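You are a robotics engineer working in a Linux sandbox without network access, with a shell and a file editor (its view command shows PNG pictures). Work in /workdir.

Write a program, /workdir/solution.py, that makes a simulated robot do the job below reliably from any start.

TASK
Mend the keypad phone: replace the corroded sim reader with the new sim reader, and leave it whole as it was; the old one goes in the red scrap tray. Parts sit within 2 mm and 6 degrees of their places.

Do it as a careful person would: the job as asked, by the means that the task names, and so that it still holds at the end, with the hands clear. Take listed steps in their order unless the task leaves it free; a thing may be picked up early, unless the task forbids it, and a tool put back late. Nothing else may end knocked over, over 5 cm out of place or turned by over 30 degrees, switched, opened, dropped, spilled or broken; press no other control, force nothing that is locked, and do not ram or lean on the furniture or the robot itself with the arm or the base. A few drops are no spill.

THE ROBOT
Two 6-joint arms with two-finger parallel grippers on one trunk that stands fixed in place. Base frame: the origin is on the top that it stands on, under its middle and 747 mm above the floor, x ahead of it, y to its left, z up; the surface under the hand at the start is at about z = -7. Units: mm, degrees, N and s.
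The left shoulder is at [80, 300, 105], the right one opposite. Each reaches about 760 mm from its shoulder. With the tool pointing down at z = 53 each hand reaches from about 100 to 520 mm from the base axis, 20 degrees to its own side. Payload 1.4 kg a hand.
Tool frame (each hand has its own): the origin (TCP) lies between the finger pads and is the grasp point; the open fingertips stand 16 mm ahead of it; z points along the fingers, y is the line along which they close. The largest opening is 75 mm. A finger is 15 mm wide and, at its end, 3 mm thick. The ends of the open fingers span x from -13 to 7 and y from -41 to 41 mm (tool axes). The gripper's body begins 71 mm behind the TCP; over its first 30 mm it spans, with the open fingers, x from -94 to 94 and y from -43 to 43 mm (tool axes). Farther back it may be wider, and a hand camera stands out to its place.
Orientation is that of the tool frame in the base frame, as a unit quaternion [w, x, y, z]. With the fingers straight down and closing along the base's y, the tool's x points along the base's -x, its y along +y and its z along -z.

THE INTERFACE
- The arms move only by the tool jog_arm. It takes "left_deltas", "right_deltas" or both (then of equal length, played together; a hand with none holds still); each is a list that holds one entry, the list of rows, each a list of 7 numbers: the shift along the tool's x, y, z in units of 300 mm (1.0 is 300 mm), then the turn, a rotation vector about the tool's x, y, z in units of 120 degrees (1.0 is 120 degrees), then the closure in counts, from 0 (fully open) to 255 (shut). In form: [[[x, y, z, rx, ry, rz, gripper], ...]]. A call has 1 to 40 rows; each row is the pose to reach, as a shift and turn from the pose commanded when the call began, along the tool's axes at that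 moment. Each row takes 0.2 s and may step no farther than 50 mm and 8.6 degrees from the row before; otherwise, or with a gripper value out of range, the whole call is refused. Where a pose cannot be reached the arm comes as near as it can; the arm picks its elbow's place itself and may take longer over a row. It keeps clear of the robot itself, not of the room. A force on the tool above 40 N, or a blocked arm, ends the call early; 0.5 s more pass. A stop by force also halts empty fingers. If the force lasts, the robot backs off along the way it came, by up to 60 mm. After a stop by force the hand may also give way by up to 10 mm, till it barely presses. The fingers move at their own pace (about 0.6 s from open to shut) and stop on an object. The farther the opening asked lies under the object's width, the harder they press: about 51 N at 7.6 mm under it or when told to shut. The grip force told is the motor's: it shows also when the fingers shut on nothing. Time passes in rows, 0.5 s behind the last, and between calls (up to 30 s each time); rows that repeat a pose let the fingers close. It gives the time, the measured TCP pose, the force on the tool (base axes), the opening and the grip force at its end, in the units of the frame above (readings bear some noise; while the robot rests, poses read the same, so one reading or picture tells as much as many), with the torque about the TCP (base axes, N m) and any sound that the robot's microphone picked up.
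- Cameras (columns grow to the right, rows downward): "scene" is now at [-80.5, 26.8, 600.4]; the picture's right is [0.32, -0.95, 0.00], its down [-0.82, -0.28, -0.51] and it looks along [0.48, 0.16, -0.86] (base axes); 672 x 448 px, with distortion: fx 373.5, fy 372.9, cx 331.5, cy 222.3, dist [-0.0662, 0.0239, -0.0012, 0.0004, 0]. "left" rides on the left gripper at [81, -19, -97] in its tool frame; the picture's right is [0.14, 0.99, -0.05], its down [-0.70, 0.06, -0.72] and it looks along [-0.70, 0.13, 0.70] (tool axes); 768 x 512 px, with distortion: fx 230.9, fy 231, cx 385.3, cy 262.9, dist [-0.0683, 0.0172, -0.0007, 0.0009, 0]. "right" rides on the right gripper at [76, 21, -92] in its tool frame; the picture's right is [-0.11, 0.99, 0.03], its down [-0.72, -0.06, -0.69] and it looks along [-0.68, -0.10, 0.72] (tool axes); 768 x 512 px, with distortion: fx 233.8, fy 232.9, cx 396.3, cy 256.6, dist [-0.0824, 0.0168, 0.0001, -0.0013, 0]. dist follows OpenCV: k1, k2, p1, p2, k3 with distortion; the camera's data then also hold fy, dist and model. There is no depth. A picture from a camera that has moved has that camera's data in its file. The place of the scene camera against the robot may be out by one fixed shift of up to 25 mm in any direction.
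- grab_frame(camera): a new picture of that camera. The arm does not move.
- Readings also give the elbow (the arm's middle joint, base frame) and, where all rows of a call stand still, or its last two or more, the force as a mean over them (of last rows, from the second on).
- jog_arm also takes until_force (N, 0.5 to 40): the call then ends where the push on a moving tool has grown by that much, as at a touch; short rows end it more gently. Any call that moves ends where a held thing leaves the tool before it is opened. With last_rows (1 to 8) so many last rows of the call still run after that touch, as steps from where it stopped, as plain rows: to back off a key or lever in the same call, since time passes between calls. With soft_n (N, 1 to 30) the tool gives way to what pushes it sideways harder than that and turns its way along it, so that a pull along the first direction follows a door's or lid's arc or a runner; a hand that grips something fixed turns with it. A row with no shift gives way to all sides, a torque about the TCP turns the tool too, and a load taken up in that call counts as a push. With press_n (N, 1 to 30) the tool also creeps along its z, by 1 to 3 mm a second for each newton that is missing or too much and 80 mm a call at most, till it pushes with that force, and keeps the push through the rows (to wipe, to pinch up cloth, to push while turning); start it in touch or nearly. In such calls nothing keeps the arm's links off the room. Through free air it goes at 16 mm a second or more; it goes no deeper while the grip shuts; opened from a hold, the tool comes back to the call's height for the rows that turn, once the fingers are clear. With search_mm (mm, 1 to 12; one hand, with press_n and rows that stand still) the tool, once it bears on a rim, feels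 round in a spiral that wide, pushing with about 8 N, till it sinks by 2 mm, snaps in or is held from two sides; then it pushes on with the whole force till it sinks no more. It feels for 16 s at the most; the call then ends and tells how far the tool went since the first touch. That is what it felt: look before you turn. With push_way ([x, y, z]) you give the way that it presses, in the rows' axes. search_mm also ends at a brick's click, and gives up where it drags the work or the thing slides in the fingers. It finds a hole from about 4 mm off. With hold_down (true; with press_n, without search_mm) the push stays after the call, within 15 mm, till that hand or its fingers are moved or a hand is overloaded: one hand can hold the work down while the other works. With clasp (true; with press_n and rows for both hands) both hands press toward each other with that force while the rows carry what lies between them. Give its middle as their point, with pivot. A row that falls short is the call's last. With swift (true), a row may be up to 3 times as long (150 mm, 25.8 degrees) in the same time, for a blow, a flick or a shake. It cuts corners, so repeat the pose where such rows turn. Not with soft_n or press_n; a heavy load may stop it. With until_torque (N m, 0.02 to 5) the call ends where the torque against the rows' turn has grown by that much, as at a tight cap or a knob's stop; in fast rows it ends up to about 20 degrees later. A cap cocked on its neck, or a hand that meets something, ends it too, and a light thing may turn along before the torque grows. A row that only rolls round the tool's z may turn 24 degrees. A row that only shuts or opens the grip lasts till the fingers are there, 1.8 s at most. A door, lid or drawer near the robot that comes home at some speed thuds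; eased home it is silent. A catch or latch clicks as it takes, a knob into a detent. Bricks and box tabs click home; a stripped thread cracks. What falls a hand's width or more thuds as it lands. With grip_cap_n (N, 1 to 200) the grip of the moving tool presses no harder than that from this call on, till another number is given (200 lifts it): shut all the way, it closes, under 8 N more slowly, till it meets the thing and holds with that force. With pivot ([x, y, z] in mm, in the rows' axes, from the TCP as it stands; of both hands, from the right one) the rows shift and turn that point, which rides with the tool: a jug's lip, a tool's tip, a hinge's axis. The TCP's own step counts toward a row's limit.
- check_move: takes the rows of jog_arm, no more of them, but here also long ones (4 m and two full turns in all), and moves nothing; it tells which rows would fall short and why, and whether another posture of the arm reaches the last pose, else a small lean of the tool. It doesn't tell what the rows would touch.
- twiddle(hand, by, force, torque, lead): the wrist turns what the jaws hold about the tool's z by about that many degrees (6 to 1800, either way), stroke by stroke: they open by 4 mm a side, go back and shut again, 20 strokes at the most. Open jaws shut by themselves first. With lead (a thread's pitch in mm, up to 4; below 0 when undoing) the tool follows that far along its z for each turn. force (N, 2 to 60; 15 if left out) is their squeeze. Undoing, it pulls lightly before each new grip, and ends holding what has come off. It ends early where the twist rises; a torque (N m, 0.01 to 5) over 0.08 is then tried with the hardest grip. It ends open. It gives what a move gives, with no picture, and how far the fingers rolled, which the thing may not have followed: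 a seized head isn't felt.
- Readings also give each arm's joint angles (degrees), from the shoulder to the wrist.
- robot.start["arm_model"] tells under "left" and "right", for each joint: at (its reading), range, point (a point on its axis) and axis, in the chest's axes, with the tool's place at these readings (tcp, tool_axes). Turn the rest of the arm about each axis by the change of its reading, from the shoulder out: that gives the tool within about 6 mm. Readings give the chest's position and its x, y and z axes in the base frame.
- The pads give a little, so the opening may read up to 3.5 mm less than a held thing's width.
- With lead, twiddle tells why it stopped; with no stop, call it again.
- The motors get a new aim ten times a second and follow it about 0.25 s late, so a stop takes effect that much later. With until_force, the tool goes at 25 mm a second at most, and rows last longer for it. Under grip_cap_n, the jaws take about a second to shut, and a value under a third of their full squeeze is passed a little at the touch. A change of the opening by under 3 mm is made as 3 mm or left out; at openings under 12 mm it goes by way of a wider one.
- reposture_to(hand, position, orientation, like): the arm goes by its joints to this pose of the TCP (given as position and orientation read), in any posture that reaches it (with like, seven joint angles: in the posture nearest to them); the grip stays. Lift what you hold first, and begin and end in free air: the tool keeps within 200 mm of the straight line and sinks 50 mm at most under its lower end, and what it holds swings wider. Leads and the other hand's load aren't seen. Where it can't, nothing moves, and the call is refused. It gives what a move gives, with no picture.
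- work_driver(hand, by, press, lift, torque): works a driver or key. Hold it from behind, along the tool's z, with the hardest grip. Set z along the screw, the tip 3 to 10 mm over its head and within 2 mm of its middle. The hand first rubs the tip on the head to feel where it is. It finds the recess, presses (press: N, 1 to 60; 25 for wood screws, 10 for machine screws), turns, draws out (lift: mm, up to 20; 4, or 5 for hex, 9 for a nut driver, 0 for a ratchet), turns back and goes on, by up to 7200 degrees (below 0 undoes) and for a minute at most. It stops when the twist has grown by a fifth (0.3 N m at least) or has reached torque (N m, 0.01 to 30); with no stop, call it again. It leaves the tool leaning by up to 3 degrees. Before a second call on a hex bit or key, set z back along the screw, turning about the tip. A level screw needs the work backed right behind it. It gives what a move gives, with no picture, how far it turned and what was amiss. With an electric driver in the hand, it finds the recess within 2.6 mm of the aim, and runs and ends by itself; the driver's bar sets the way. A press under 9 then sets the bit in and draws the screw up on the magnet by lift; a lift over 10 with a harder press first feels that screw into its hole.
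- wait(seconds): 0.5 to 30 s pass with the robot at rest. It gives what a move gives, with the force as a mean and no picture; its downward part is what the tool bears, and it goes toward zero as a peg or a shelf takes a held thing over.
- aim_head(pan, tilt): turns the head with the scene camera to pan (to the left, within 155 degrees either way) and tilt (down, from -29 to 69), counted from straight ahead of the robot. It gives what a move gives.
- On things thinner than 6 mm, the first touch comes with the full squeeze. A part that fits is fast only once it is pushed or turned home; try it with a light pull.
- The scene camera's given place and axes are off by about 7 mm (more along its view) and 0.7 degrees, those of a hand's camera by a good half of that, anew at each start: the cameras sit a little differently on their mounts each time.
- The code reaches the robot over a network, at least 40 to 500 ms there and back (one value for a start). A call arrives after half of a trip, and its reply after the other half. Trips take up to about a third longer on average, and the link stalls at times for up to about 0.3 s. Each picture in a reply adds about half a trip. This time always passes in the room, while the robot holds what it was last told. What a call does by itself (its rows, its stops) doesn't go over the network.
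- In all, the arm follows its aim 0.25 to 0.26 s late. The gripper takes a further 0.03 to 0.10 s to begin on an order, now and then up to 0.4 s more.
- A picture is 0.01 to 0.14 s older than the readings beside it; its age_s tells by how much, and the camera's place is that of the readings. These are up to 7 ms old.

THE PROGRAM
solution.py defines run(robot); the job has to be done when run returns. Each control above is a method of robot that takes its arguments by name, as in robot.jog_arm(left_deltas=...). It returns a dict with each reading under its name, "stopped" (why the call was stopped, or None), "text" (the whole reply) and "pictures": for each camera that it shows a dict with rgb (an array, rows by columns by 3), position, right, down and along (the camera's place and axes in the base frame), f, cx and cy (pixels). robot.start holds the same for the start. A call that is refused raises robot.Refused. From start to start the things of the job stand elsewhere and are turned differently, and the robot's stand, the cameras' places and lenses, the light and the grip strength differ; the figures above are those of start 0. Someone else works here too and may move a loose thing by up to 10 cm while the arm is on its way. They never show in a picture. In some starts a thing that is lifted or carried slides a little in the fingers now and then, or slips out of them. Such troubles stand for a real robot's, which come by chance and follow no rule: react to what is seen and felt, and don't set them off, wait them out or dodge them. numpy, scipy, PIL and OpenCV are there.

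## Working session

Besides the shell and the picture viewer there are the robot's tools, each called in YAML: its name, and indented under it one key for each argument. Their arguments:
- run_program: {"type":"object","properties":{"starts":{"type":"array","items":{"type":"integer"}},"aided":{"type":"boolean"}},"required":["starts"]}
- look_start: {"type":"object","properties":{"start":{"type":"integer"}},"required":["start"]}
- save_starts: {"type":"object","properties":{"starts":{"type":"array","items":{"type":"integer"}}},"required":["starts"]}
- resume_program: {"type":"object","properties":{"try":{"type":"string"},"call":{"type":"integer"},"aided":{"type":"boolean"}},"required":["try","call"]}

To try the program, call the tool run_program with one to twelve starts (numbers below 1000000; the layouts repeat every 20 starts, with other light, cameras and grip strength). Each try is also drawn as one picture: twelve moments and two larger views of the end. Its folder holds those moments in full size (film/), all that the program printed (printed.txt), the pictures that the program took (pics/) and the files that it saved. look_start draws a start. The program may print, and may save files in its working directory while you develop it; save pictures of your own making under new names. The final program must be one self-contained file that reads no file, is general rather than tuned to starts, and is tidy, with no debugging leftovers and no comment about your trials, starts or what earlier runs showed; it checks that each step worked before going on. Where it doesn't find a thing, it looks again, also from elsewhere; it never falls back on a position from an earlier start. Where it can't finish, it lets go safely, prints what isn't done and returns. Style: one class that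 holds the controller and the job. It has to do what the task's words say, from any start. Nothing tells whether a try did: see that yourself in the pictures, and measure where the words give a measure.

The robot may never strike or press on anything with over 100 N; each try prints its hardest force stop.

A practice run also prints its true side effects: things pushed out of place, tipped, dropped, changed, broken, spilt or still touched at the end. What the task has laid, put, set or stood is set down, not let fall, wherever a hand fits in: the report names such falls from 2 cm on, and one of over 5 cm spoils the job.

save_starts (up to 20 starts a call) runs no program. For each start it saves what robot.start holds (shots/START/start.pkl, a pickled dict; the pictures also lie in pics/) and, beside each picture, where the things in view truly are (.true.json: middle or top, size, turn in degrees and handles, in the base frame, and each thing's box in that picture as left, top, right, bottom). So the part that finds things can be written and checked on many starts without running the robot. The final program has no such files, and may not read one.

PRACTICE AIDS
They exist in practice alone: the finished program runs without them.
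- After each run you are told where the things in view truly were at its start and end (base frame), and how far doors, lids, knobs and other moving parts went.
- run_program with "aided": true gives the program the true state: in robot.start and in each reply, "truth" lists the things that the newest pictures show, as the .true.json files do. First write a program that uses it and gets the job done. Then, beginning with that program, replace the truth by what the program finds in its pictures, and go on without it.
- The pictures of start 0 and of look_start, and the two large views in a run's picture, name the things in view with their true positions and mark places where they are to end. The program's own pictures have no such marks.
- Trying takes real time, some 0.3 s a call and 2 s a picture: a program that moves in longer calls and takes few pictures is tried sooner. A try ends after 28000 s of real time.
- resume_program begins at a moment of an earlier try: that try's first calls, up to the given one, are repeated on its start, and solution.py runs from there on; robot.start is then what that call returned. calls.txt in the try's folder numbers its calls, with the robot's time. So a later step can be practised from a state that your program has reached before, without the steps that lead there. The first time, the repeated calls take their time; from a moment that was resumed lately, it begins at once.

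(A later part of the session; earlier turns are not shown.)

View /workdir/v/a.png

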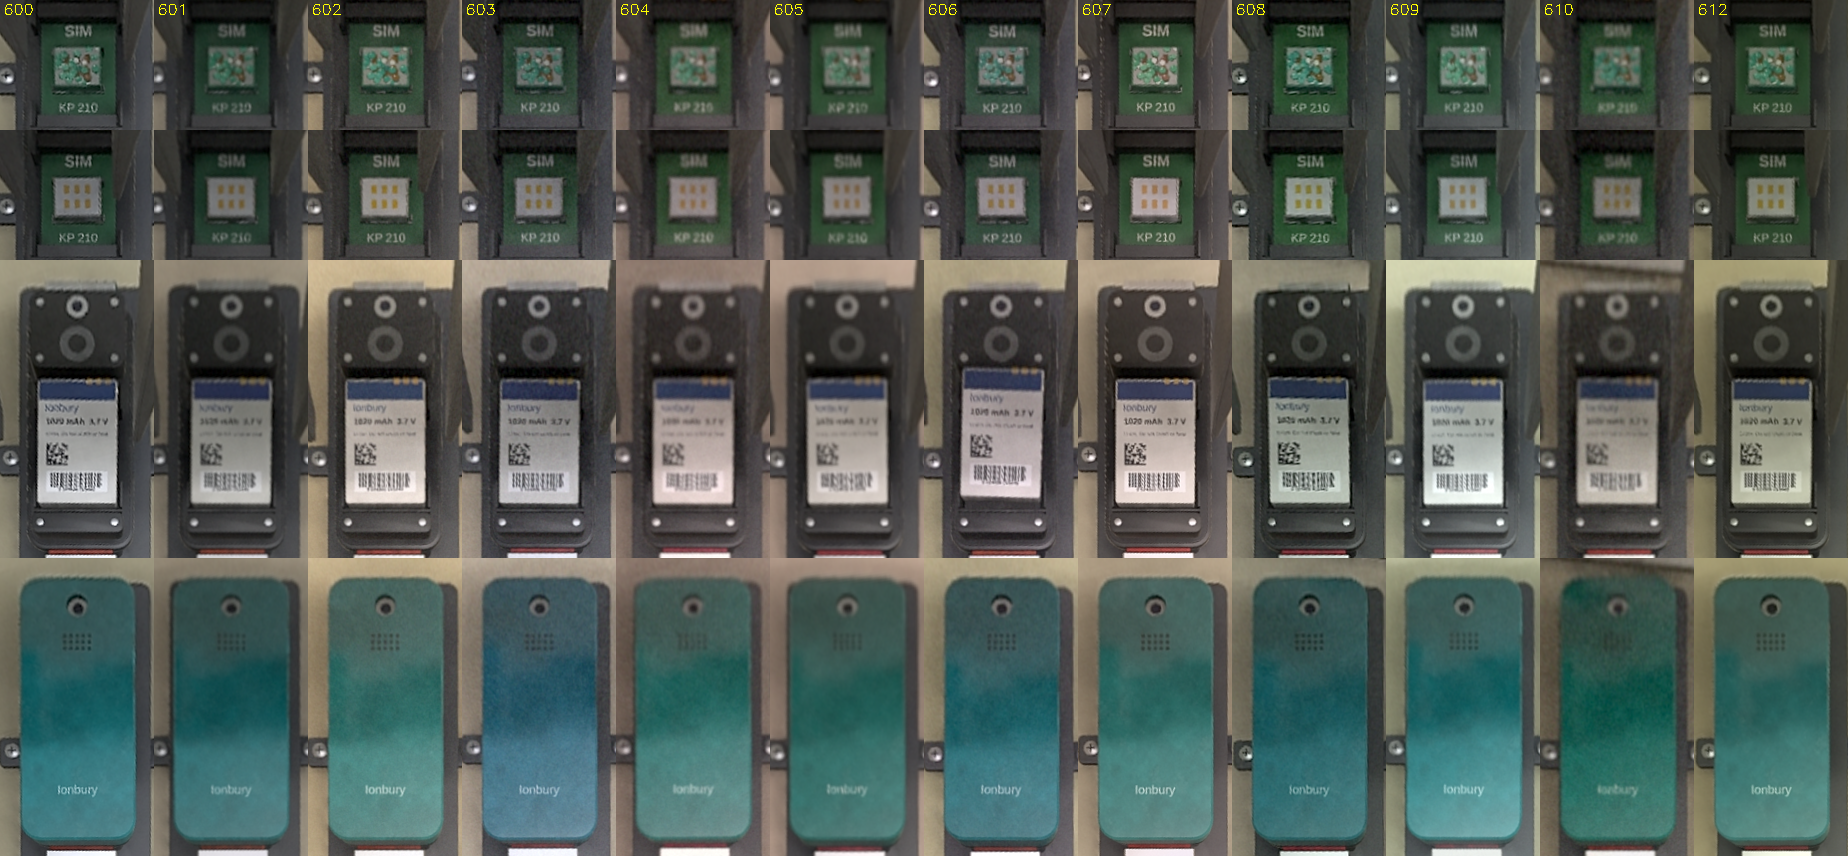

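```bash
cd /workdir && sed -n 420,960p solution.py
```

```text
        teal = [x for x in range(-130, 90, 5) if green_share(view, patch(x, y, 3, 3, 27, None), pose()) > 0.7]
        if len(teal) > 11:
            yield pose(max(teal[0] + 55, teal[-1] - 55), y, 27, rx=-50 * np.sign(y))


def table_colours(view, reach, cell, height):
    """The log colours of a square of the table round the origin, and which cells are in sight."""
    pixels = level_map(view, (0, 0), reach, cell, height)
    colours = np.log(np.maximum(sample(cv2.GaussianBlur(view.rgb, (0, 0), 0.8), pixels), 0) + 20)
    return cv2.GaussianBlur(colours, (0, 0), 0.7), in_sight(view, pixels)


def table_room(view, reach=600, cell=3):
    """A function that tells how far points lie inside the bare part of the table."""
    colours, seen = table_colours(view, reach, cell, 0)
    smooth = seen & (norm(np.gradient(colours, axis=(0, 1)), axis=0).max(-1) < 0.035)
    _, labels, stats, _ = cv2.connectedComponentsWithStats(smooth.astype(np.uint8), connectivity=4)
    areas = np.r_[0, stats[1:, cv2.CC_STAT_AREA]] * cell ** 2
    tints = colours - colours.mean(-1, keepdims=True)
    near = norm(np.array(np.meshgrid(span(reach, cell), span(reach, cell))), axis=0) < 330
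    alike = norm(tints - np.median(tints[smooth & near], axis=0), axis=-1) < 0.07
    room = cell * cv2.distanceTransform(((areas > 20000)[labels] & alike).astype(np.uint8), cv2.DIST_L2, 3)

    def room_at(points):
        index = np.clip(np.rint((points[..., :2] + reach) / cell), 0, len(room) - 1).astype(int)
        return room[index[..., 0], index[..., 1]]

    return room_at


def find_tray(view, reach=450, cell=2):
    """The place of the red patch that is most like the tray, or None."""
    colours, seen = table_colours(view, reach, cell, 14)
    redness = colours[..., 0] - colours[..., 1]
    mask = (seen & (redness > max(np.median(redness[seen]), 0.1) + 0.25)).astype(np.uint8)
    found = []
    for outline in cv2.findContours(mask, cv2.RETR_EXTERNAL, cv2.CHAIN_APPROX_SIMPLE)[0]:
        (y, x), sides, _ = cv2.minAreaRect(outline)
        short, long = np.sort(sides) * cell
        if 65 < short < 140 and 95 < long < 175:
            found.append((cv2.contourArea(outline) / np.prod(sides), x * cell - reach, y * cell - reach))
    return pose(*max(found)[1:]) if found and max(found)[0] > 0.65 else None


def finger_edges(view, hand, opening):
    """The silhouette of the two fingertips."""
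    rows = []
    for side in (-1, 1):
        corners = finger_corners(opening, side, FINGER[:2])
        pixels = project(view, apply(inv(view.camera) @ hand, corners))
        hull = corners[cv2.convexHull(pixels.astype(np.float32), returnPoints=False).ravel()]
        for a, b in zip(hull, np.roll(hull, -1, axis=0)):
            if min(a[2], b[2]) == 0:
                for t in np.linspace(0.15, 0.85, 10) if norm(a - b) > 5 else np.linspace(0.35, 0.65, 5):
                    point = a + t * (b - a)
                    rows.append((point, unit(point - corners.mean(0)), unit(b - a), SHADES.index("dark")))
    return Edges(*map(np.array, zip(*rows)))


def finger_mask(view, hand, opening, margin):
    mask = np.zeros_like(view.blocked)
    for side, index in product((-1, 1), range(len(FINGER) - 1)):
        corners = apply(inv(view.camera) @ hand, finger_corners(opening, side, FINGER[index:index + 2]))
        cv2.fillConvexPoly(mask, cv2.convexHull(np.rint(project(view, corners)).astype(np.int32)), 1)
    return cv2.dilate(mask, cv2.getStructuringElement(cv2.MORPH_ELLIPSE, (2 * margin + 1,) * 2))


# ---------------------------------------------------------------- the job

class PhoneRepair:
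    """The left arm's controller, what is known of the bench, and the steps of the repair.

    Places are kept in the phone's frame. A step that goes wrong raises RuntimeError.
    """

    def __init__(self, robot):
        self.robot = robot
        self.reply = robot.start
        self.base = np.eye(4)
        self.scene_base = np.eye(4)
        self.offsets = np.zeros(6)
        self.trim = np.zeros(6)
        self.scale = 1.0
        self.places = {}
        self.shapes = {name: name for name in SHAPES}
        self.last_seen = {}
        self.tray = None
        self.held = None
        self.lean = 0
        self.stance = BY_THE_SIDES
        self.grip = np.eye(4)
        self.in_hand = np.eye(4)
        self.latched = False
        self.closure = 0.0
        self.friction = JOINT_FRICTION
        self.boost = np.zeros((3, 6))
        self.play = np.zeros(6)
        self.readings = self.read_joints()
        self.aim = self.readings.copy()
        self.in_step = True
        self.mount = inv(self.read_hand("left")) @ make_view(robot.start["pictures"]["left"]).camera

    # ------------------------------------------------------------ kinematics

    def read_hand(self, side):
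        w, x, y, z = self.reply[side + "_orientation"]
        return frame(Rotation.from_quat([x, y, z, w]).as_matrix(), self.reply[side + "_position"]) @ TOOL_TO_HAND

    def read_joints(self):
        """The joint readings, sharpened by the finer reading of the tool's position."""
        joints = np.array(self.reply["left_joint angles"])[JOINTS]
        hand, jacobian = self.forward(joints)
        miss = self.read_hand("left")[:3, 3] - hand[:3, 3]
        return joints + jacobian[:3].T @ np.linalg.solve(jacobian[:3] @ jacobian[:3].T + 3 * np.eye(3), miss)

    def forward(self, joints):
        """The hand's pose in the base frame at these angles, and its change for a degree of each joint."""
        model = self.robot.start["arm_model"]["left"]
        chain = frame(np.array(self.robot.start["chest axes"]).T, self.robot.start["chest position"])
        axes, points = [], []
        for index, angle in zip(JOINTS, joints):
            axis, point = unit(np.array(model["axis"][index])), np.array(model["point"][index])
            axes.append(chain[:3, :3] @ axis)
            points.append(apply(chain, point))
            turn = cv2.Rodrigues(axis * np.radians(angle - model["at"][index]))[0]
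            chain = chain @ frame(turn, point - turn @ point)
        left, _, right = np.linalg.svd(np.array(model["tool_axes"]).T)
        hand = chain @ frame(left @ right, model["tcp"]) @ TOOL_TO_HAND
        return hand, np.c_[np.radians(np.cross(axes, hand[:3, 3] - points)), axes].T

    def hand_at(self, joints):
        """Where the hand truly is at these angles, as far as the pictures have told."""
        return moved(self.base @ self.forward(joints + self.offsets)[0], self.trim)

    def jacobian(self, joints):
        return np.kron(np.eye(2), self.base[:3, :3]) @ self.forward(joints + self.offsets)[1]

    def joints_for(self, goal, joints=None):
        """Joint angles, clear of their ends, that put the hand at a pose; None if there are none."""
        ends = np.array(self.robot.start["arm_model"]["left"]["range"])[JOINTS] + (3.5, -3.5)
        ends[2, 0] += 15
        joints = self.joints if joints is None else joints
        weights = np.array([1, 1, 1, 3, 3, 3])
        for _ in range(40):
            miss, jacobian = gap(self.hand_at(joints), goal) * weights, self.jacobian(joints) * weights[:, None]
            step = np.linalg.solve(jacobian.T @ jacobian + 0.01 * np.eye(6), jacobian.T @ miss)
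            last, joints = joints, np.clip(joints + step / max(1, np.abs(step).max() / 15), *ends.T)
            if np.abs(joints - last).max() < 0.002:
                break
        return joints if norm(miss) < 0.1 else None

    @property
    def joints(self):
        return self.readings + self.play

    @property
    def hand(self):
        return self.hand_at(self.joints)

    @property
    def opening(self):
        return self.reply["left_gripper_width"]

    @property
    def shoulder(self):
        point = self.robot.start["arm_model"]["left"]["point"][0]
        return apply(self.base, np.add(self.robot.start["chest position"], point))

    # ------------------------------------------------------------ motion

    @staticmethod
    def deltas(start, poses, closure):
        """Rows for the robot that lead from one hand pose through others, also past half a turn."""
        rows, turn = [], np.zeros(3)
        for goal in poses:
            step = numbers(TOOL_TO_HAND @ inv(start) @ goal @ inv(TOOL_TO_HAND))
            turn = min(step[3:], step[3:] - 360 * unit(step[3:]), key=lambda option: norm(option - turn))
            rows.append(np.r_[step[:3] / 300, turn / 120, closure].tolist())
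        return [rows]

    def jog(self, side, start, path, closure, **options):
        """Send a path of hand poses in the base frame. Gives whether it was followed to its end."""
        rows, last = [], start
        for goal in path:
            step = gap(last, goal)
            count = int(max(norm(step[:3]) / 40, norm(step[3:]) / 8)) + 1
            rows += [moved(last, step * (k + 1) / count) for k in range(count)]
            last = goal
        for first in range(0, len(rows), 40):
            batch = rows[first:first + 40]
            self.reply = self.robot.jog_arm(**{side + "_deltas": self.deltas(start, batch, closure)}, **options)
            for sound in re.findall(r"\b(snap|pop)\b", self.reply["text"]):
                self.latched = sound == "snap"
            if self.reply["stopped"] or "out of reach" in self.reply["text"]:
                return False
            start = batch[-1]
        return True

    def drive(self, aims, **options):
        """Command the left arm through these joint angles. Gives whether the command got to their end."""
        path = [self.forward(aim)[0] for aim in aims]
        done = self.jog("left", self.forward(self.aim)[0], path, self.closure, **options)
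        before, self.readings = self.readings, self.read_joints()
        self.play = np.clip(self.play + before - self.readings, -JOINT_BACKLASH, JOINT_BACKLASH)
        self.aim = aims[-1] if done else self.readings
        self.in_step = self.in_step and done
        return done

    def slack(self, joints):
        """How far each joint trails its command. The shoulder's friction grows with the arm's reach."""
        return self.friction + SHOULDER * norm((self.hand_at(joints)[:3, 3] - self.shoulder)[:2]) / 500

    def feel_slack(self):
        """Rock the joints in free air to learn how far they trail the command, and where that lies."""
        middle, slack, lags = self.aim, self.slack(self.joints), []
        swing = np.array([1, 1, -1, -1, 1, 1]) * (slack + 1.2)
        for sign in (1, -1, 1, -1):
            if not self.drive([middle + sign * swing * share for share in (0.3, 0.55, 0.75, 0.9, 1, 1, 1)]):
                return
            lags.append(self.aim - self.readings)
        self.friction = self.friction + np.abs(lags[0] - lags[1] + lags[2] - lags[3]) / 4 - slack
        self.aim = self.aim - np.mean(lags, axis=0)
        self.in_step = True

    def lead(self, joints, way):
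        """The command that brings the joints to these angles, each turning its way or left at ease."""
        return joints + way * (self.slack(joints) + JOINT_BACKLASH) - self.play * (1 - np.abs(way))

    def load(self, force):
        """The lead of the command that makes a blocked hand push upward with this force. The shoulder
        drives; the other joints only hold against it."""
        lead = np.degrees(np.degrees(self.jacobian(self.joints)[2]) * force / 1000 / JOINT_STIFFNESS)
        return np.sign(lead) * np.maximum(np.abs(lead) + self.slack(self.joints) * (1.4 * SHOULDER - 0.4), 0)

    def step_joints(self, change):
        """Turn some of the joints by small angles, and learn from how far they get. The shoulder and
        the elbow stick, so they take a run-up from above."""
        goal = self.joints + change
        run_up = (SHOULDER + ELBOW) * (change != 0) * (np.abs(change) < 0.55) * (0.9 - change)
        aims = [self.lead(self.joints - run_up, -np.sign(run_up))] * 3 if run_up.any() else []
        way = np.sign(change + run_up).astype(int)
        aim, boost = self.lead(goal, way), self.boost[way, range(6)]
        aims += [aim + way * boost - (change + run_up) * share for share in (0.5, 0, 0, 0)]
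        if self.drive(aims + [aim - way * self.slack(goal)] * 2):
            self.boost[way, range(6)] = np.clip(boost + 0.6 * way * (goal - self.joints), -0.6, 0.6)

    def settle(self, goal, tolerance, tries=6):
        """Creep to a nearby pose, each time with those joints whose scatter costs least."""
        for left in range(tries, 0, -1):
            weights = self.weights(tolerance)
            miss, jacobian = weights @ gap(self.hand, goal), weights @ self.jacobian(self.joints)
            if norm(miss) < 1.2:
                return
            options = []
            for used in list(product((0, 1), repeat=6))[1:]:
                change = np.linalg.lstsq(jacobian * used, miss, rcond=1e-6)[0] * used
                scatter = np.sum((jacobian * used * JOINT_SCATTER) ** 2)
                options.append((np.sum((jacobian @ change - miss) ** 2) + scatter / left, change))
            self.step_joints(min(options, key=lambda option: option[0])[1])

    def arc(self):
        """The hand's move for each millimetre that the shoulder alone raises it."""
        column = self.jacobian(self.joints)[:, 1]
        return column / column[2]

    def weights(self, tolerance):
        """Weighs a miss of the hand; along the shoulder's arc it counts as a miss in height only."""
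        shear = np.eye(6)
        shear[:2, 2] = -self.arc()[:2]
        return shear / np.array(tolerance)[:, None]

    def lift(self, height):
        """Raise the hand by the shoulder alone."""
        self.step_joints(SHOULDER * height / self.jacobian(self.joints)[2, 1])

    def sink(self, expected, most):
        """Lower the hand by the shoulder alone, which keeps it on a known arc, until it rests lightly
        on something. Gives whether it does."""
        start, height = self.joints, self.hand[2, 3]
        rate = -self.jacobian(start)[2, 1]
        turned, stall = 0.0, 0.3 + rate / 10
        for turn in np.arange(expected / rate + stall / 2, most / rate + 1.5 * stall, 0.55 * stall):
            ramp = np.linspace(turned, turn, int((turn - turned) * rate / 2.5) + 2)[1:]
            if not self.drive([self.lead(start + SHOULDER * angle, SHOULDER) for angle in (*ramp, turn, turn)]):
                raise RuntimeError(self.reply["stopped"] or "the arm fell short of a pose")
            if turn - (height - self.hand[2, 3]) / rate > stall:
                return True
            turned = turn
        return False

    def glide(self, *goals):
        """Move in straight lines through poses."""
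        aims, last, joints = [], self.hand, self.joints
        for goal in goals:
            step = gap(last, goal)
            count = int(max(norm(step[:3]) / 22, norm(step[3:]) / 5.5)) + 1
            for share in np.r_[np.arange(count) + 0.4, count - 0.2, count] / count:
                ahead = self.joints_for(moved(last, step * share), joints)
                if ahead is None:
                    raise RuntimeError("a pose is out of the arm's reach")
                way = np.clip((ahead - joints) / 0.03, -1, 1)
                aims.append(self.lead(ahead, way))
                joints = ahead
            last = goal
        self.boost[:, 1:3] = 0
        if not self.drive(aims + [aims[-1]] * 2 + [aims[-1] - way * self.slack(joints)]):
            raise RuntimeError(self.reply["stopped"] or "the arm fell short of a pose")

    def route(self, goal, detour):
        """Waypoints that rise, cross over, bowed away from the trunk by this detour, and come down to
        a pose; None if the arm can't follow them."""
        start, clear = self.hand, CARRY_HEIGHT + self.overhang()
        up, over = (raised(end, max(clear - end[2, 3], 0)) for end in (start, goal))
        there = self.joints_for(over, self.joints * (1 - ROLL))
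        if there is None:
            return None
        middle = (up[:3, 3] + over[:3, 3]) / 2 + detour * self.base[:3, 0]
        outward = (middle - self.shoulder)[:2]
        way = [up, over, goal]
        if norm(gap(up, over)) > 60:
            middle += (*unit(outward) * max(180 - norm(outward), 0), 0 if self.held else 20)
            way.insert(1, frame(self.hand_at((self.joints + there) / 2)[:3, :3], middle))
        way = [point for last, point in zip([start] + way, way) if norm(gap(last, point)) > 1e-6] or [goal]
        return way if (not detour or middle[0] < HAND_LIMIT) and self.can_follow(way) else None

    def can_follow(self, way):
        """Whether the straight lines through these poses are in reach and clear of the robot itself."""
        path, joints = [], self.joints
        for last, point in zip([self.hand] + way, way):
            step = gap(last, point)
            count = min(int(norm(step[:3]) / 35) + 1, 10)
            for k in range(count):
                joints = self.joints_for(moved(last, step * (k + 1) / count), joints)
                if joints is None:
                    return False
                path.append(self.forward(joints)[0])
        rows = self.deltas(self.forward(self.aim)[0], path, self.closure)
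        return "every row is in reach" in self.robot.check_move(left_deltas=rows)["text"]

    def regain_step(self):
        """After a move that ended early, go up and toward the phone until the command can be felt out anew."""
        for _ in range(3):
            if not self.in_step:
                with suppress(RuntimeError):
                    self.rise(CARRY_HEIGHT + 12)
                with suppress(RuntimeError):
                    self.glide(pose(*np.clip(-self.hand[:2, 3], -35, 35)) @ self.hand)
                self.feel_slack()

    def travel(self, goals):
        """Go, over everything on the table, to the first of these poses that the arm can reach."""
        self.regain_step()
        for goal in goals:
            way = self.route(goal, 0) or self.route(goal, 80)
            if way:
                self.glide(*way)
                return True
        return False

    def rise(self, height):
        """Lift the hand to this height, by the shoulder alone if it can't go straight up."""
        lift = height - self.hand[2, 3]
        if lift > 1.5 and self.joints_for(raised(self.hand, lift)) is not None:
            self.glide(raised(self.hand, lift))
        elif lift > 1.5:
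            self.lift(lift)

    def set_opening(self, opening):
        """Open or shut the fingers while the joints are at ease."""
        self.closure = np.clip(255 * (1 - opening / FULL_OPENING), 0, 255)
        self.drive([self.readings] * 4, grip_cap_n=GRIP_FORCE)

    # ------------------------------------------------------------ seeing

    def slabs(self, name):
        return [Slab(*(np.array(slab[:7]) * self.scale), slab.shade) for slab in SHAPES[self.shapes[name]]]

    def body(self, name):
        return self.slabs(name)[0]

    def seat(self, name):
        return pose(PARTS[name].seat_x * self.scale, 0, PARTS[name].seat_z * self.scale)

    def overhang(self):
        """How far leaning fingers, and a part in them, reach below the middle between the fingertips."""
        lean = norm(self.hand[2, :2]) * (self.opening / 2 + 8)
        return lean + (max(-self.body(self.held).foot - self.in_hand[2, 3], 0) if self.held else 0)

    def edges(self, view, name, place):
        """The edges of a thing at this place that neither it nor a known part hides."""
        eye, slabs, groups = apply(inv(place), view.camera[:3, 3]), self.slabs(name), []
        for slab in slabs:
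            if slab.shade:
                points, normals = slab_outline(slab, eye)
                clear = np.ones(len(points), bool)
                for other in slabs:
                    if other is not slab and other.top > other.foot:
                        clear &= ~hidden_by(other, points, eye, 1.0)
                groups.append(subset(Edges(points, normals, np.cross(normals, (0, 0, 1)),
                                           np.full(len(points), SHADES.index(slab.shade))), clear))
        edges = Edges(*map(np.concatenate, zip(*groups)))
        clear = in_sight(view, edge_pixels(view, edges, place)[0])
        for other, where in self.places.items():
            if other != name:
                points, eye = apply(inv(where) @ place, edges.points), apply(inv(where), view.camera[:3, 3])
                clear &= ~hidden_by(self.body(other), points, eye, 1.5)
        return subset(edges, clear)

    def refine(self, view, name, place, freedom, reach):
        """Fit a thing from a rough place, so many pixels off. Gives its place and the share of its edges found."""
        for reaches in ((reach, 0.6 * reach), (3.5, 2.2, 1.5)):
            place, share = fit_edges(view, self.edges(view, name, place), place, freedom, reaches)
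        return place, share

    def track(self, view, name, place, freedom, reach=5):
        """Find a thing near where it is expected. A poor fit is begun anew from nearer, farther and
        pitched places for as long as that helps. Gives its place and share."""
        def fit(start):
            return fit_edges(view, self.edges(view, name, start), start, freedom, prior=place)

        turns = span(1.5 * freedom[5], 2) if freedom[5] > 1 else (0,)
        shifts = level_shifts(reach, max(reach / 12, 0.7))
        searched = search_edges(view, self.edges(view, name, place), place, shifts, turns)[0]
        found, share = best_fit([fit(searched), fit(place)])
        while share < 0.82:
            sight = unit((view.camera - found)[:3, 3])
            other, more = best_fit(fit(pose(*sight * depth) @ found @ pose(ry=pitch))
                                   for depth, pitch in product(span(5, 5), span(3, 3)))
            if more < share + 0.04:
                break
            found, share = other, more
        return found, share

    def scene_view(self):
        view = make_view(self.robot.grab_frame(camera="scene")["pictures"]["scene"])
        view.camera = self.scene_base @ view.camera
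        return view

    def snap(self):
        """A picture of the hand's camera, placed by the joint readings."""
        view = make_view(self.robot.grab_frame(camera="left")["pictures"]["left"])
        view.camera = self.hand @ self.mount
        view.blocked = finger_mask(view, self.hand, self.opening, 3)
        return view

    def look(self):
        """Take a picture; learn from it how a held part sits and, near the phone, where the hand is."""
        view = self.snap()
        if self.held:
            self.see_held(view)
        if norm(self.hand[:2, 3]) < 70:
            self.see_phone(view)
        if self.held:
            self.places[self.held] = self.hand @ self.in_hand
        return view

    def see_phone(self, view):
        """Learn from how the phone shows in a picture where the hand truly is."""
        place, share = self.track(view, "phone", np.eye(4), (3, 3, 3, 0.5, 0.5, 0.5))
        if share < 0.6:
            place, share = best_fit(self.track(view, "phone", pose(z=z), (9, 9, 9, 2, 2, 2), 12) for z in span(10, 10))
        if share > 0.6:
            self.trim = gap(self.base @ self.forward(self.joints + self.offsets)[0], inv(place) @ self.hand)
            view.camera = self.hand @ self.mount

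    def see_held(self, view):
        """Learn how the held part sits, which may have slid since it was gripped."""
        self.check_grip()
        freedom = (3, 0.4, PARTS[self.held].grip_depth / 5, 0.4, 1.5, 0.5)
        place, share = self.track(view, self.held, self.hand @ self.grip, freedom, 7)
        if share > 0.45:
            self.in_hand = inv(self.hand) @ place
        if share > 0.8 and norm(gap(self.grip, self.in_hand)[2:5:2] / (2.5, 4)) > 1:
            self.grip = self.in_hand
        self.places[self.held] = self.hand @ self.in_hand

    def find_phone(self):
        """Find the phone in its vice with the head camera, and make its frame the frame of the job."""
        for pan in (0, 25, -25):
            self.robot.aim_head(pan=pan, tilt=62)
            view = self.scene_view()
            room, found = table_room(view), []
            points, normals = slab_outline(self.body("phone"), np.zeros(3))
            for score, place in scan_level(view, self.slabs("closed phone"), (300, 0, -5), 450, 3, range(-90, 90, 5)):
                place = fit_edges(view, self.edges(view, "closed phone", place), place, (9, 9, 0.1, 0.1, 0.1, 5))[0]
                bare = np.mean(room(apply(place, points + 25 * normals)) > 0)
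                teal = green_share(view, self.body("cover"), place @ self.seat("cover"))
                if score > 0.3 and bare > 0.3 and teal > 0.7:
                    found.append((score + bare, place))
            if found:
                self.base = self.scene_base = inv(max(found, key=lambda entry: entry[0])[1])
                return
        raise RuntimeError("the phone was not found")

    def see_fingers(self, view):
        """Find the fingertips in a picture. Gives how the camera sits on the hand, or None."""
        view = SimpleNamespace(**{**vars(view), "blocked": np.zeros_like(view.blocked)})
        sight = unit(self.mount[:3, 3])
        axes = np.array([(0, 1, 0), np.cross(sight, (0, 1, 0)), sight])
        shifts = np.array(list(product(span(12, 0.8), span(12, 0.8), span(15, 3)))) @ axes
        hand = search_edges(view, finger_edges(view, self.hand, self.opening), self.hand, shifts)[0]
        hand, share = fit_edges(view, finger_edges(view, hand, self.opening), hand, (9, 9, 9, 0.2, 0.1, 0.2))
        return inv(hand) @ view.camera if share > 0.85 else None

    def see_closed_phone(self, view):
        """Fit the closed phone to a picture from many rough places. Gives its place and share."""
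        starts = [scan_level(view, self.slabs("closed phone"), (0, 0, height), 150, 3, span(12, 3), 1)[0][1]
                  for height in (-12, 0, 12)] + [np.eye(4)]
        for reaches in ((12, 7), (4,)):
            place, share = best_fit(self.refine(view, "closed phone", start, (20, 20, 20, 0.7, 0.7, 5), reach)
                                    for start in starts for reach in reaches)
            starts = [place @ pose(x, rx=roll) for x in (0, -3, 3) for roll in (0, -2.5, 2.5)]
        return place, share

    def calibrate(self):
        """View the phone from several sides to learn the camera's mount, the joints' offsets and the
        phone's true place and size."""
        sightings, mounts = [], []
        for stand in (pose(-10, 0, 105, ry=-14), pose(-35, 40, 75, rz=-25), pose(-35, -35, 72, rz=25),
                      pose(-25, 0, 70, rx=-15), pose(-25, 0, 70, rx=10), pose(-5, 0, 58)):
            if not self.travel([stand, pose(-10, 0, -12) @ stand, pose(20, 0, 0) @ stand]):
                continue
            view = self.snap()
            mount = self.see_fingers(view)
            if mount is not None:
                mounts.append(mount)
                self.mount = mounts[0] @ pose(*np.median([numbers(inv(mounts[0]) @ m) for m in mounts], axis=0))
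                view.camera = self.hand @ self.mount
                view.blocked = finger_mask(view, self.hand, self.opening, 3)
            place, share = self.see_closed_phone(view)
            if share > 0.65:
                sightings.append((self.joints, inv(view.camera) @ place))
                self.base = inv(place) @ self.base
        if len(sightings) < 2 or not mounts:
            raise RuntimeError("the hand's camera could not make out the phone and the fingers")

        def misses(x):
            rows = []
            for joints, seen in sightings:
                hand = inv(self.mount @ frame(seen[:3, :3], seen[:3, 3] * (1 + x[12] / 100)))
                rows.append(gap(pose(*x[:6]) @ self.scene_base @ self.forward(joints + x[6:12])[0], hand))
```

```bash
cd /workdir && sed -n 960,1523p solution.py | head -330
```

```text
                rows.append(gap(pose(*x[:6]) @ self.scene_base @ self.forward(joints + x[6:12])[0], hand))
            return np.r_[np.ravel(np.array(rows) / np.repeat([0.5, 0.25], 3)),
                         x / np.r_[20, 20, 20, 0.4, 0.4, 3, np.full(6, 1.5), 4]]

        best = least_squares(misses, np.zeros(13), loss="soft_l1", f_scale=2).x
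        self.base, self.offsets, self.scale = pose(*best[:6]) @ self.scene_base, best[6:12], 1 + best[12] / 100

    def candidates(self, view, name):
        """The places in a whole picture of the hand's camera that look most like a part, each with its likeness."""
        body, snaps = self.body(name), PARTS[name].snaps
        cell = np.clip(body.half_y / 11, 0.8, 2.2)
        turns = range(-90, 270, 5) if snaps else range(-90, 90, 10)
        for level in (0, 16, 32):
            middle = (*apply(self.hand, (30, 0, -60))[:2], level - body.foot)
            rolls = (0, -30, 30) if level and snaps else (0,)
            for (_, start), roll in product(scan_level(view, self.slabs(name), middle, 170, cell, turns), rolls):
                if roll:
                    start = self.track(view, name, start @ pose(rx=roll), (9, 9, 9, 6, 3, 6), 12)[0]
                place, share = self.refine(view, name, start, (9, 9, 9, 3, 3, 9), 5)
                yield self.likeness(view, name, place, share), place

    def recognise(self, view, name):
        """Search a picture for a part, in one after another of the shapes that it may show. Gives its
        likeness and place."""
        found = []
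        for shape in (shape for shape in LOOKS if shape.endswith(name)):
            self.shapes[name] = shape
            found.append(max(self.candidates(view, name), key=lambda entry: entry[0] - tilt(entry[1]) / 150))
            if found[-1][0] >= 1:
                return found[-1]
        self.shapes[name] = name
        if name == "cover" and abs(view.camera[1, 3]) < 70:
            found += [(1.0, place) for place in leaning_covers(view)]
        return max(found, key=lambda entry: entry[0])

    def likeness(self, view, name, place, share):
        """How well a picture bears out a part at a place where this share of its edges was found.
        From 1 on, it counts as found."""
        edges, (needed, least, most) = self.edges(view, name, place), LOOKS[self.shapes[name]]
        whole = sum(len(slab_outline(slab, np.zeros(3))[0]) for slab in self.slabs(name) if slab.shade)
        lowest = 15 if slab_distance(self.body("cover"), place[:3, 3]) < -6 else -8
        if (len(edges.points) < 0.55 * whole or not lowest < place[2, 3] + self.body(name).foot < 50
                or not least <= green_share(view, self.body(name), place) <= most):
            return 0.0
        return min(share, 1.3 * search_edges(view, edges, place, np.zeros((1, 3)))[1]) / needed

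    def off_seat(self, name):
        """How far a part lies from its seat: the distance, and the turn as the shift of its ends."""
        miss = gap(self.seat(name), self.places[name] if PARTS[name].snaps else facing_away(self.places[name]))
        return norm(miss[:3]) + np.radians(norm(miss[3:])) * self.body(name).half_x / 2

    def see(self, name):
        """Take a picture and confirm that a part is where it was, or nearly."""
        view, known = self.look(), self.places[name]
        freedom = (2, 2, 0.3, 0.5, 0.5, 3) if self.off_seat(name) < 1.5 else (5, 5, 3, 1.5, 1.5, 5)
        place, share = self.track(view, name, known, freedom)
        likeness = self.likeness(view, name, place, share)
        confirmed = likeness > 0.75
        if confirmed:
            self.places[name] = place
        return confirmed

    def leaning(self, point):
        """Poses of the hand at a point that lean outward more and more, and so reach ever farther."""
        axis = np.cross(unit((point - self.shoulder) * (1, 1, 0)), (0, 0, 1))
        return [pose(*point, *(lean * axis)) @ pose(rz=heading(self.base) + turn)
                for lean in range(0, 70, 6) for turn in ((0, 30) if lean < 15 else (30, 50))]

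    def view_from_above(self, spot, limit):
        """Point the hand's camera at a spot, from no farther than this limit beyond the phone's middle.
        Gives whether the arm got there."""
        stands = []
        for turn, least in product((0, -35, 35, -60, 60), (15, 60)):
            back = max((spot[0] - limit) / np.cos(np.radians(turn)), least)
            stands.append(pose(*spot[:2], 62, rz=turn) @ pose(-back, ry=max((15 - back) / 4, -28)))
        farther = self.leaning((min(spot[0] - 15, limit), spot[1], 70))
        try:
            there = self.travel(stands + [stand for stand in farther if 10 < tilt(stand) < 35])
        except RuntimeError:
            return False
        if there:
            self.set_opening(FULL_OPENING)
        return there

    def forget(self, name):
        if name in self.places:
            self.last_seen[name] = self.places.pop(name)[:3, 3]

    def find(self, name):
        """Look for a part where it was last, or across the phone from the tray, and then ever farther
        from there."""
        self.forget(name)
        first = self.last_seen[name] if name in self.last_seen else -self.tray[:3, 3]
        grid = sorted(product(range(-210, 150, 85), range(-300, 350, 150)), key=lambda spot: norm(spot - first[:2]))
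        for spot, limit in [(first, first[0] - 15)] + [(spot, HAND_LIMIT) for spot in grid]:
            for _ in range(2):
                if not self.view_from_above(spot, max(limit, HAND_LIMIT)):
                    break
                likeness, place = self.recognise(self.look(), name)
                if likeness >= 1:
                    self.places[name] = place
                    return
                if likeness < 0.8:
                    break
                spot, limit = place[:3, 3], place[0, 3] - 60
        raise RuntimeError(f"the {name} was not found")

    def confirm(self, name):
        """See a part where it was let go of, or else search for it."""
        if not self.see(name):
            self.find(name)

    # ------------------------------------------------------------ handling

    def servo(self, goal, tolerance):
        """Creep and look by turns until the hand is at the pose that goal() gives."""
        for _ in range(4):
            self.settle(goal(), tolerance)
            self.look()
            if norm(self.weights(tolerance) @ gap(self.hand, goal())) < 1.7:
                break

    def lies_backward(self, name, place):
        """Whether the wrist's range makes the hand take a part at this place end for end."""
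        outward = place[:2, 0] @ unit((place[:3, 3] - self.shoulder)[:2])
        return outward + place[:2, 0] @ self.base[:2, 0] < 0 and (outward < -0.3 or not PARTS[name].snaps)

    def grip_pose(self, name, height):
        """The hand's pose at a part in the chosen stance, with the fingertips this far over its top."""
        place = self.places[name]
        if tilt(place) < 5 or tilt(self.stance) > self.lean + 1:
            place = levelled(place)
        return place @ pose(z=height, rz=180 * self.lies_backward(name, place)) @ self.stance

    def grip_width(self, name):
        return 2 * (self.body(name).half_y if self.stance[1, 1] > 0.5 else self.body(name).half_x)

    def over(self, goal, height):
        """The pose from which the hand comes to a goal when it sinks by this height."""
        return moved(goal, height * self.arc())

    def hover(self, name, way):
        """Bring the open hand over a part for this way of taking it, leaning no more than its reach needs.
        Gives whether it got there."""
        for lean in (self.lean, self.lean + 2, 16, 28):
            self.stance = leaned(way, lean)
            if lean == self.lean:
                self.set_opening(self.grip_width(name) + 16)
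            if self.travel([self.grip_pose(name, 14)]):
                return True
        return False

    def approach(self, name, way=BY_THE_SIDES):
        """Bring the hand over a part and see it there; search for it if it isn't. Gives whether it is in reach."""
        for _ in range(3):
            if not self.hover(name, way):
                return False
            if self.see(name):
                return True
            self.find(name)
        raise RuntimeError(f"the {name} can't be made out")

    def rest_on(self, name, along=0.0):
        """Rest the nearly shut fingertips on a part, this far from its middle."""
        self.set_opening(4)
        start = self.over(self.grip_pose(name, 0) @ pose(along), 6)
        self.glide(start)
        self.settle(start, (0.9, 0.9, 2, 1.2, 1.2, 3))
        if not self.sink(5, 22):
            self.lift(30)
            raise RuntimeError(f"the top of the {name} is not where it seemed")

    def feel_top(self, name):
        """A part's place, moved along the camera's line of sight to the height at which its top is felt."""
        place = self.places[name]
        sight = (self.hand @ self.mount - place)[:3, 3]
        self.rest_on(name)
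        trim = self.trim
        self.trim = trim + (0, 0, TOUCH_GIVE, 0, 0, 0)
        self.look()
        excess = apply(inv(place), self.hand[:3, 3])[2] - self.stance[2, 3]
        self.trim = trim
        self.lift(max(6, 4 - excess))
        return pose(*sight * excess / sight[2]) @ place

    def gauge_fingers(self, name):
        """Touch a part that sits in its seat, to learn just how far the fingertips are from the camera."""
        excess = np.clip(gap(self.seat(name), self.feel_top(name))[2], -2, 2)
        self.mount = pose(*self.mount[:3, 3] * excess / self.mount[2, 3]) @ self.mount
        self.look()

    def lost_hold(self):
        return self.held is not None and self.opening < self.grip_width(self.held) - 4

    def held_awkwardly(self):
        """Whether the held part would have to be gripped anew to go into its seat."""
        return (not np.allclose(self.stance, leaned(BY_THE_SIDES, self.lean)) or self.in_hand[0, 0] < 0
                or "upturned" in self.shapes[self.held])

    def check_grip(self):
        if self.lost_hold():
            raise RuntimeError(f"the {self.held} slipped out of the fingers")

    def straddle(self, name, depth):
        """Lower the open fingers beside a part, by sight."""
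        self.set_opening(self.grip_width(name) + 11)
        self.servo(lambda: self.grip_pose(name, -depth), AT_DEPTH)

    def straddle_closely(self, name):
        """Lower the barely open fingers beside a part until they rest on what is round it."""
        self.set_opening(self.grip_width(name) + 1.9)
        self.servo(lambda: self.over(self.grip_pose(name, 0), 4), CENTRED)
        self.sink(5, 9)
        self.look()

    def depth_on(self, name):
        """How far the fingertips reach under a part's top."""
        return (inv(self.hand) @ self.grip_pose(name, 0))[2, 3]

    def grasp(self, name, seated):
        """Shut the fingers on a part. Gives whether they got a good hold of it; if not, they end above it."""
        width, depth = self.grip_width(name), PARTS[name].grip_depth
        for left in (2, 1, 0):
            if seated and not PARTS[name].snaps:
                self.straddle_closely(name)
            else:
                self.straddle(name, depth)
            if not seated and self.depth_on(name) < depth / 3:
                self.rise(self.places[name][2, 3] + 6)
                self.straddle_closely(name)
            excess = np.inf
            if seated or self.depth_on(name) > depth / 3:
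                self.set_opening(0)
                excess = self.opening + 0.5 - width
            if abs(excess) > 0.6 + width / 25:
                depth -= np.sign(excess)
            elif not left or self.depth_on(name) > LEAST_GRIP_DEPTH:
                return True
            self.set_opening(width + 11)
            self.rise(self.places[name][2, 3] + 6)
            if not seated and abs(excess) > 3:
                break
        return False

    def lift_off(self, name):
        """Grip the part under the hand and lift it, from its seat or from where it lies. Gives whether
        the fingers got a hold."""
        seated = self.off_seat(name) < 2.5
        if not self.grasp(name, seated):
            return False
        if name == "cover" and self.tray is None:
            self.set_scale(self.opening / COVER_GRIP_WIDTH)
        self.take_hold(name)
        if seated:
            self.pull()
        self.rise(CARRY_HEIGHT + self.overhang())
        self.look()
        return True

    def take(self, name):
        """Feel how the part under the hand lies, and lift it. Gives whether the fingers got a hold."""
        if self.off_seat(name) > 1.5:
            felt = self.feel_top(name)
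            excess, underside = gap(self.places[name], felt)[2], felt[2, 3] + self.body(name).foot
            if name == "cover" and (underside < -7 or excess < -8):
                self.turn_over(name)
                raise RuntimeError(f"the {name} lay hollow side up")
            if "upturned" in self.shapes[name]:
                self.shapes[name], felt = name, facing_away(felt)
            if excess > 6:
                return False
            self.places[name] = levelled(felt) if underside < 1.5 else felt
        elif name == "old reader":
            self.gauge_fingers(name)
        return self.lift_off(name)

    def pick(self, name):
        """Take a part by its sides or, if it lies where that fails, by its ends or near one of them."""
        if name == "cover" and abs(self.places[name][2, 1]) > 0.5 and abs(self.places[name][1, 3]) < 55:
            self.push_off(name)
        ways = [BY_THE_SIDES]
        if self.off_seat(name) > 20:
            ways += BY_THE_ENDS if 2 * self.body(name).half_x < FULL_OPENING - 15 else NEAR_AN_END
        if not any(self.approach(name, way) and self.take(name) for way in ways):
            raise RuntimeError(f"the fingers got no hold of the {name}")

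    def push_off(self, name):
        """Push a part that leans on the phone's side toward the robot, till it tips off the vice's end."""
        x, y = self.places[name][:2, 3]
        x, y = x + self.body(name).half_x + 24, np.copysign(max(abs(y) - 7, 39), y)
        if not self.travel(pose(x, y, 61, ry=-lean - self.lean) for lean in (16, 24, 32)):
            raise RuntimeError(f"the far end of the {name} is out of reach")
        self.look()
        start = frame(self.hand[:3, :3], (x, y, 11))
        for end in (pose(stop, y, 11) for stop in (-88, -72, -56)):
            if self.can_follow([start, end]):
                self.glide(start, end, end @ pose(6, 0, 45))
                self.places[name] = end @ pose(-60)
                break
        self.find(name)

    def turn_over(self, name):
        """Turn a part that lies hollow side up end over end. On the bare table, the hand takes its far
        end, stands it on the other one and draws it down, so that it swivels in a light grip."""
        end = self.body(name).half_x
        length = end + FOR_TURNING[0, 3]
        arc = [pose(end, z=-6, ry=-angle) @ pose(z=length, ry=angle - lean)
               for angle, lean in ((-4, 65), (4, 65), (20, 62), (37, 40), (54, 20), (69, 8), (82.5, 0))]
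        upright = raised(arc[0], 18)
        self.shapes[name] = "upturned " + name
        self.places[name] = self.grip_pose(name, 0) @ inv(self.stance)
        if not (self.hover(name, BY_THE_SIDES) and self.see(name) and self.lift_off(name)):
            return
        self.park(name, [raised(FOR_TURNING, 60), upright, *arc])
        if not (self.approach(name, FOR_TURNING) and self.grasp(name, False)):
            return
        spot = pose(*self.places[name][:2, 3], rz=heading(self.hand))
        self.take_hold(name)
        self.glide(raised(self.hand, 48), spot @ upright)
        self.sink(8, 25)
        self.drive([self.aim] * 3, grip_cap_n=SWIVEL_FORCE)
        self.glide(*(spot @ point for point in arc))
        self.in_hand = pose(FOR_TURNING[0, 3], 0, 7)
        self.release()
        self.find(name)

    def set_scale(self, scale):
        """Take the phone and its parts to be this many times their nominal size."""
        growth, self.scale = scale / self.scale, scale
        self.places = {name: frame(place[:3, :3], place[:3, 3] * growth) for name, place in self.places.items()}
```

```bash
cd /workdir && sed -n 1290,1523p solution.py
```

```text
    def take_hold(self, name):
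        """Note how a part sits between the fingers, which have squared it up."""
        view = self.look()
        held = inv(self.hand) @ self.grip_pose(name, 0)
        x, _, z, _, pitch, _ = numbers(held)
        turned = PARTS[name].snaps and (self.stance @ inv(self.hand) @ self.places[name])[0, 0] < 0
        self.held = name
        self.grip = self.in_hand = pose(x, 0, z, ry=pitch) @ inv(self.stance) @ pose(rz=180 * turned)
        self.see_held(view)

    def pull(self):
        """Pull harder and harder until the held part leaves its seat, and let the arm come to rest."""
        rest, height = self.readings, self.hand[2, 3]
        for force in range(3, 38, 3):
            self.drive([rest + self.load(force)] * 2)
            self.check_grip()
            if self.hand[2, 3] > height + 3 + force / 8:
                self.drive([self.aim])
                return
        self.drive([self.readings] * 2)
        raise RuntimeError(f"the {self.held} does not come out")

    def press(self, most):
        """Push down harder and harder, up to this force or until a part snaps in, and ease off."""
        rest = self.readings
        for force in range(7, most + 1, 5):
            done = self.drive([rest + self.load(-force)] * 3)
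            if self.latched or not done:
                break
        self.drive([self.aim + (self.readings - self.aim) * share for share in (0.4, 0.7, 0.9, 0.9)])

    def release(self):
        """Open the fingers round the held part and lift them clear."""
        name, self.held = self.held, None
        self.places[name] = levelled(self.hand @ self.in_hand)
        self.set_opening(self.grip_width(name) + 14)
        self.rise(self.places[name][2, 3] + 13)

    # ------------------------------------------------------------ steps

    def bare_spots(self, name):
        """Places for a part on the bare table, from where it can be taken the right way round; the best first."""
        body, room = self.body(name), table_room(self.scene_view())
        outline = [(x, y, 0) for x in np.linspace(-body.half_x, body.half_x, 7) for y in (-body.half_y, 0, body.half_y)]
        fingers = [(x, y * (body.half_y + 12), 0) for x in (0, 25) for y in (-1, 1)]
        spots = level_shifts(300, 10)
        reach = norm((spots - self.shoulder)[:, :2], axis=1)
        strains = (np.abs(reach - 290) - 60, spots[:, 0], 120 - apply(inv(self.base), spots)[:, 0])
        cost = norm(spots, axis=1) / 25 + np.maximum(strains, 0).sum(0) / 9
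        for turn in (0, 30, -30, 60):
            margin, ahead = (room(spots[:, None] + apply(pose(rz=turn), points)).min(1)
                             for points in (outline + fingers, [(100, 0, 0), (75, -35, 0), (75, 35, 0)]))
            for k in np.argsort(cost - np.minimum(margin, 25) - np.minimum(ahead, 6))[:400]:
                if margin[k] > 5 and not self.lies_backward(name, pose(*spots[k], rz=turn + 5)):
                    yield pose(*spots[k], rz=turn)

    def parking_spots(self, name, later):
        """Bare spots where the hand has some play and can go through the later poses, counted from the spot."""
        for play in (15, 4):
            for spot in self.bare_spots(name):
                way = [spot @ point for point in (pose(30, 0, 30), pose(-play, play), pose(-play, -play), *later)]
                if all(apply(point, WRIST)[0] < WRIST_LIMIT for point in way) and self.can_follow(way):
                    yield spot

    def park(self, name, later=()):
        """Lay the held part on a bare piece of the table, chosen while the arm is over the phone."""
        if norm(self.hand[:2, 3]) > 60:
            self.travel([leaned(pose(z=CARRY_HEIGHT + self.overhang()), self.lean)])
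        if not self.travel(raised(spot, 8 - self.body(name).foot) @ inv(self.in_hand)
                           for spot in self.parking_spots(name, later)):
            raise RuntimeError(f"there is no room to lay the {name} down")
        self.look()
        if not self.sink(6, 40):
            raise RuntimeError("the table is not where it seemed")
        self.release()
        self.confirm(name)

    def spot_tray(self):
        """Find the scrap tray with the head camera."""
        for pan in (0, -35, 35):
            self.robot.aim_head(pan=pan, tilt=62)
            tray = find_tray(self.scene_view())
            if tray is not None:
                return tray
        raise RuntimeError("the scrap tray was not found")

    def reach_tray(self):
        """Bring the hand over the near half of the tray, such that it can go down from there."""
        spot = self.tray[:2, 3] - 8 * unit(self.tray[:2, 3] - self.shoulder[:2])
        stands = self.leaning((*spot, CARRY_HEIGHT))
        if not self.travel(stand for stand in stands if self.joints_for(raised(stand, -30)) is not None):
            raise RuntimeError("the scrap tray is out of reach")

    def scrapped(self, name):
        """Whether this is the old reader and it was last seen in the tray."""
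        return name == "old reader" and self.tray is not None and norm((self.places[name] - self.tray)[:2, 3]) < 48

    def scrap(self, name):
        """Lay the held part in the red tray."""
        self.tray = self.spot_tray()
        for _ in range(3):
            self.reach_tray()
            seen = find_tray(self.look())
            self.tray = self.spot_tray() if seen is None else seen
            if norm((self.tray - self.hand)[:2, 3]) < 22:
                break
        else:
            raise RuntimeError("the scrap tray is not where it seemed")
        self.glide(raised(self.hand, -28))
        if not self.sink(8, 25):
            raise RuntimeError("the scrap tray's floor was not felt")
        self.release()
        self.rise(CARRY_HEIGHT + 25)
        self.confirm(name)
        if not self.scrapped(name):
            raise RuntimeError(f"the {name} does not lie in the tray")

    def lower_into_seat(self, name):
        """Line the held part up over its seat and let it sink in; try again if it lands on the rim."""
        seat, part = self.seat(name), PARTS[name]
        angle = min(30 / self.body(name).half_x, 1.2)

        def entry(height):
            return self.over(raised(seat, height) @ inv(self.in_hand), 3)

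        if not self.travel([raised(entry(part.pocket), 4)]):
            self.park(name)
            raise RuntimeError("the phone is out of reach with this grip")
        self.look()
        for left in (2, 1, 0):
            if part.pocket > 3:
                self.servo(lambda: entry(part.pocket), ROUGH)
                self.glide(entry(3))
            self.servo(lambda: entry(min(part.pocket, 3)), (0.3, 0.3, 1.2, 1.5 * angle, 1.3 * angle, angle))
            self.sink(4, 10)
            self.look()
            if gap(seat, self.places[name])[2] < part.rest or not left:
                return
            self.lift(5)

    def press_home(self, name):
        """Press on the middle of a part, and then near its ends, unless it has snapped in."""
        for along in (0, -0.6, 0.6):
            if not self.latched:
                self.rest_on(name, along * self.body(name).half_x)
                self.press(32)
                self.rise(self.places[name][2, 3] + 10)

    def fit(self, name):
        """Set the held part into its seat, press it home and check that it sits there."""
        part, self.latched = PARTS[name], False
        self.lower_into_seat(name)
        self.press(32 if part.snaps else 7)
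        self.look()
        self.release()
        if self.approach(name) and self.off_seat(name) < 5:
            if part.snaps:
                self.press_home(name)
            else:
                self.places[name] = self.feel_top(name)
        if not self.latched and (part.snaps or self.off_seat(name) > 1.4):
            raise RuntimeError(f"the {name} does not sit in its seat")

    def prepare(self):
        """Move the right arm out of the way, draw the left one in, get to know the phone, and settle
        how far the hand must lean to work on it with some reach to spare."""
        self.jog("right", self.read_hand("right"), [pose(260, -420, 110)], 0)
        self.glide(pose(self.shoulder[0] + 215, self.hand[1, 3], 100))
        self.feel_slack()
        self.find_phone()
        self.calibrate()
        while self.lean < 12 and self.joints_for(pose(z=CARRY_HEIGHT + 6, ry=3 - self.lean)) is None:
            self.lean += 1
        self.places = {name: self.seat(name) for name in ("cover", "battery", "old reader")}

    def shift(self, name, put):
        """Take a part and put it somewhere, starting afresh when something goes wrong."""
        for left in range(6, -1, -1):
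            try:
                if name not in self.places:
                    self.find(name)
                    if self.scrapped(name):
                        return
                if self.held is None:
                    self.pick(name)
                if self.held_awkwardly():
                    self.park(name)
                    raise RuntimeError(f"the {name} lay awkwardly and was first laid on the bare table")
                put(name)
                return
            except (RuntimeError, self.robot.Refused) as trouble:
                self.recover()
                if not left:
                    raise
                print(f"Trying the {name} again: {trouble}.")

    def recover(self):
        """Let the fingers come to rest; if they turn out to be empty, the part is lost near them."""
        self.drive([self.readings] * 4)
        if self.lost_hold():
            self.places[self.held] = self.hand
            self.forget(self.held)
            self.held = None

    def withdraw(self):
        """Lay down whatever is still held, on the bare table or else right below, and take the hand well clear."""
        with suppress(RuntimeError, self.robot.Refused):
            if self.held:
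                self.park(self.held)
        with suppress(RuntimeError, self.robot.Refused):
            if self.held:
                self.sink(2, 70)
                self.release()
            self.rise(110)

    def run(self):
        steps = [("cover", self.park, "take the cover off"), ("battery", self.park, "take the battery out"),
                 ("old reader", self.scrap, "scrap the old reader"), ("new reader", self.fit, "fit the new reader"),
                 ("battery", self.fit, "put the battery back"), ("cover", self.fit, "put the cover back")]
        try:
            self.prepare()
            while steps:
                self.shift(*steps[0][:2])
                steps.pop(0)
            print("The phone is mended.")
        except (RuntimeError, self.robot.Refused) as trouble:
            print(f"Stopped: {trouble}. Not done: {', '.join(words for _, _, words in steps)}.")
        finally:
            self.withdraw()


def run(robot):
    PhoneRepair(robot).run()
```

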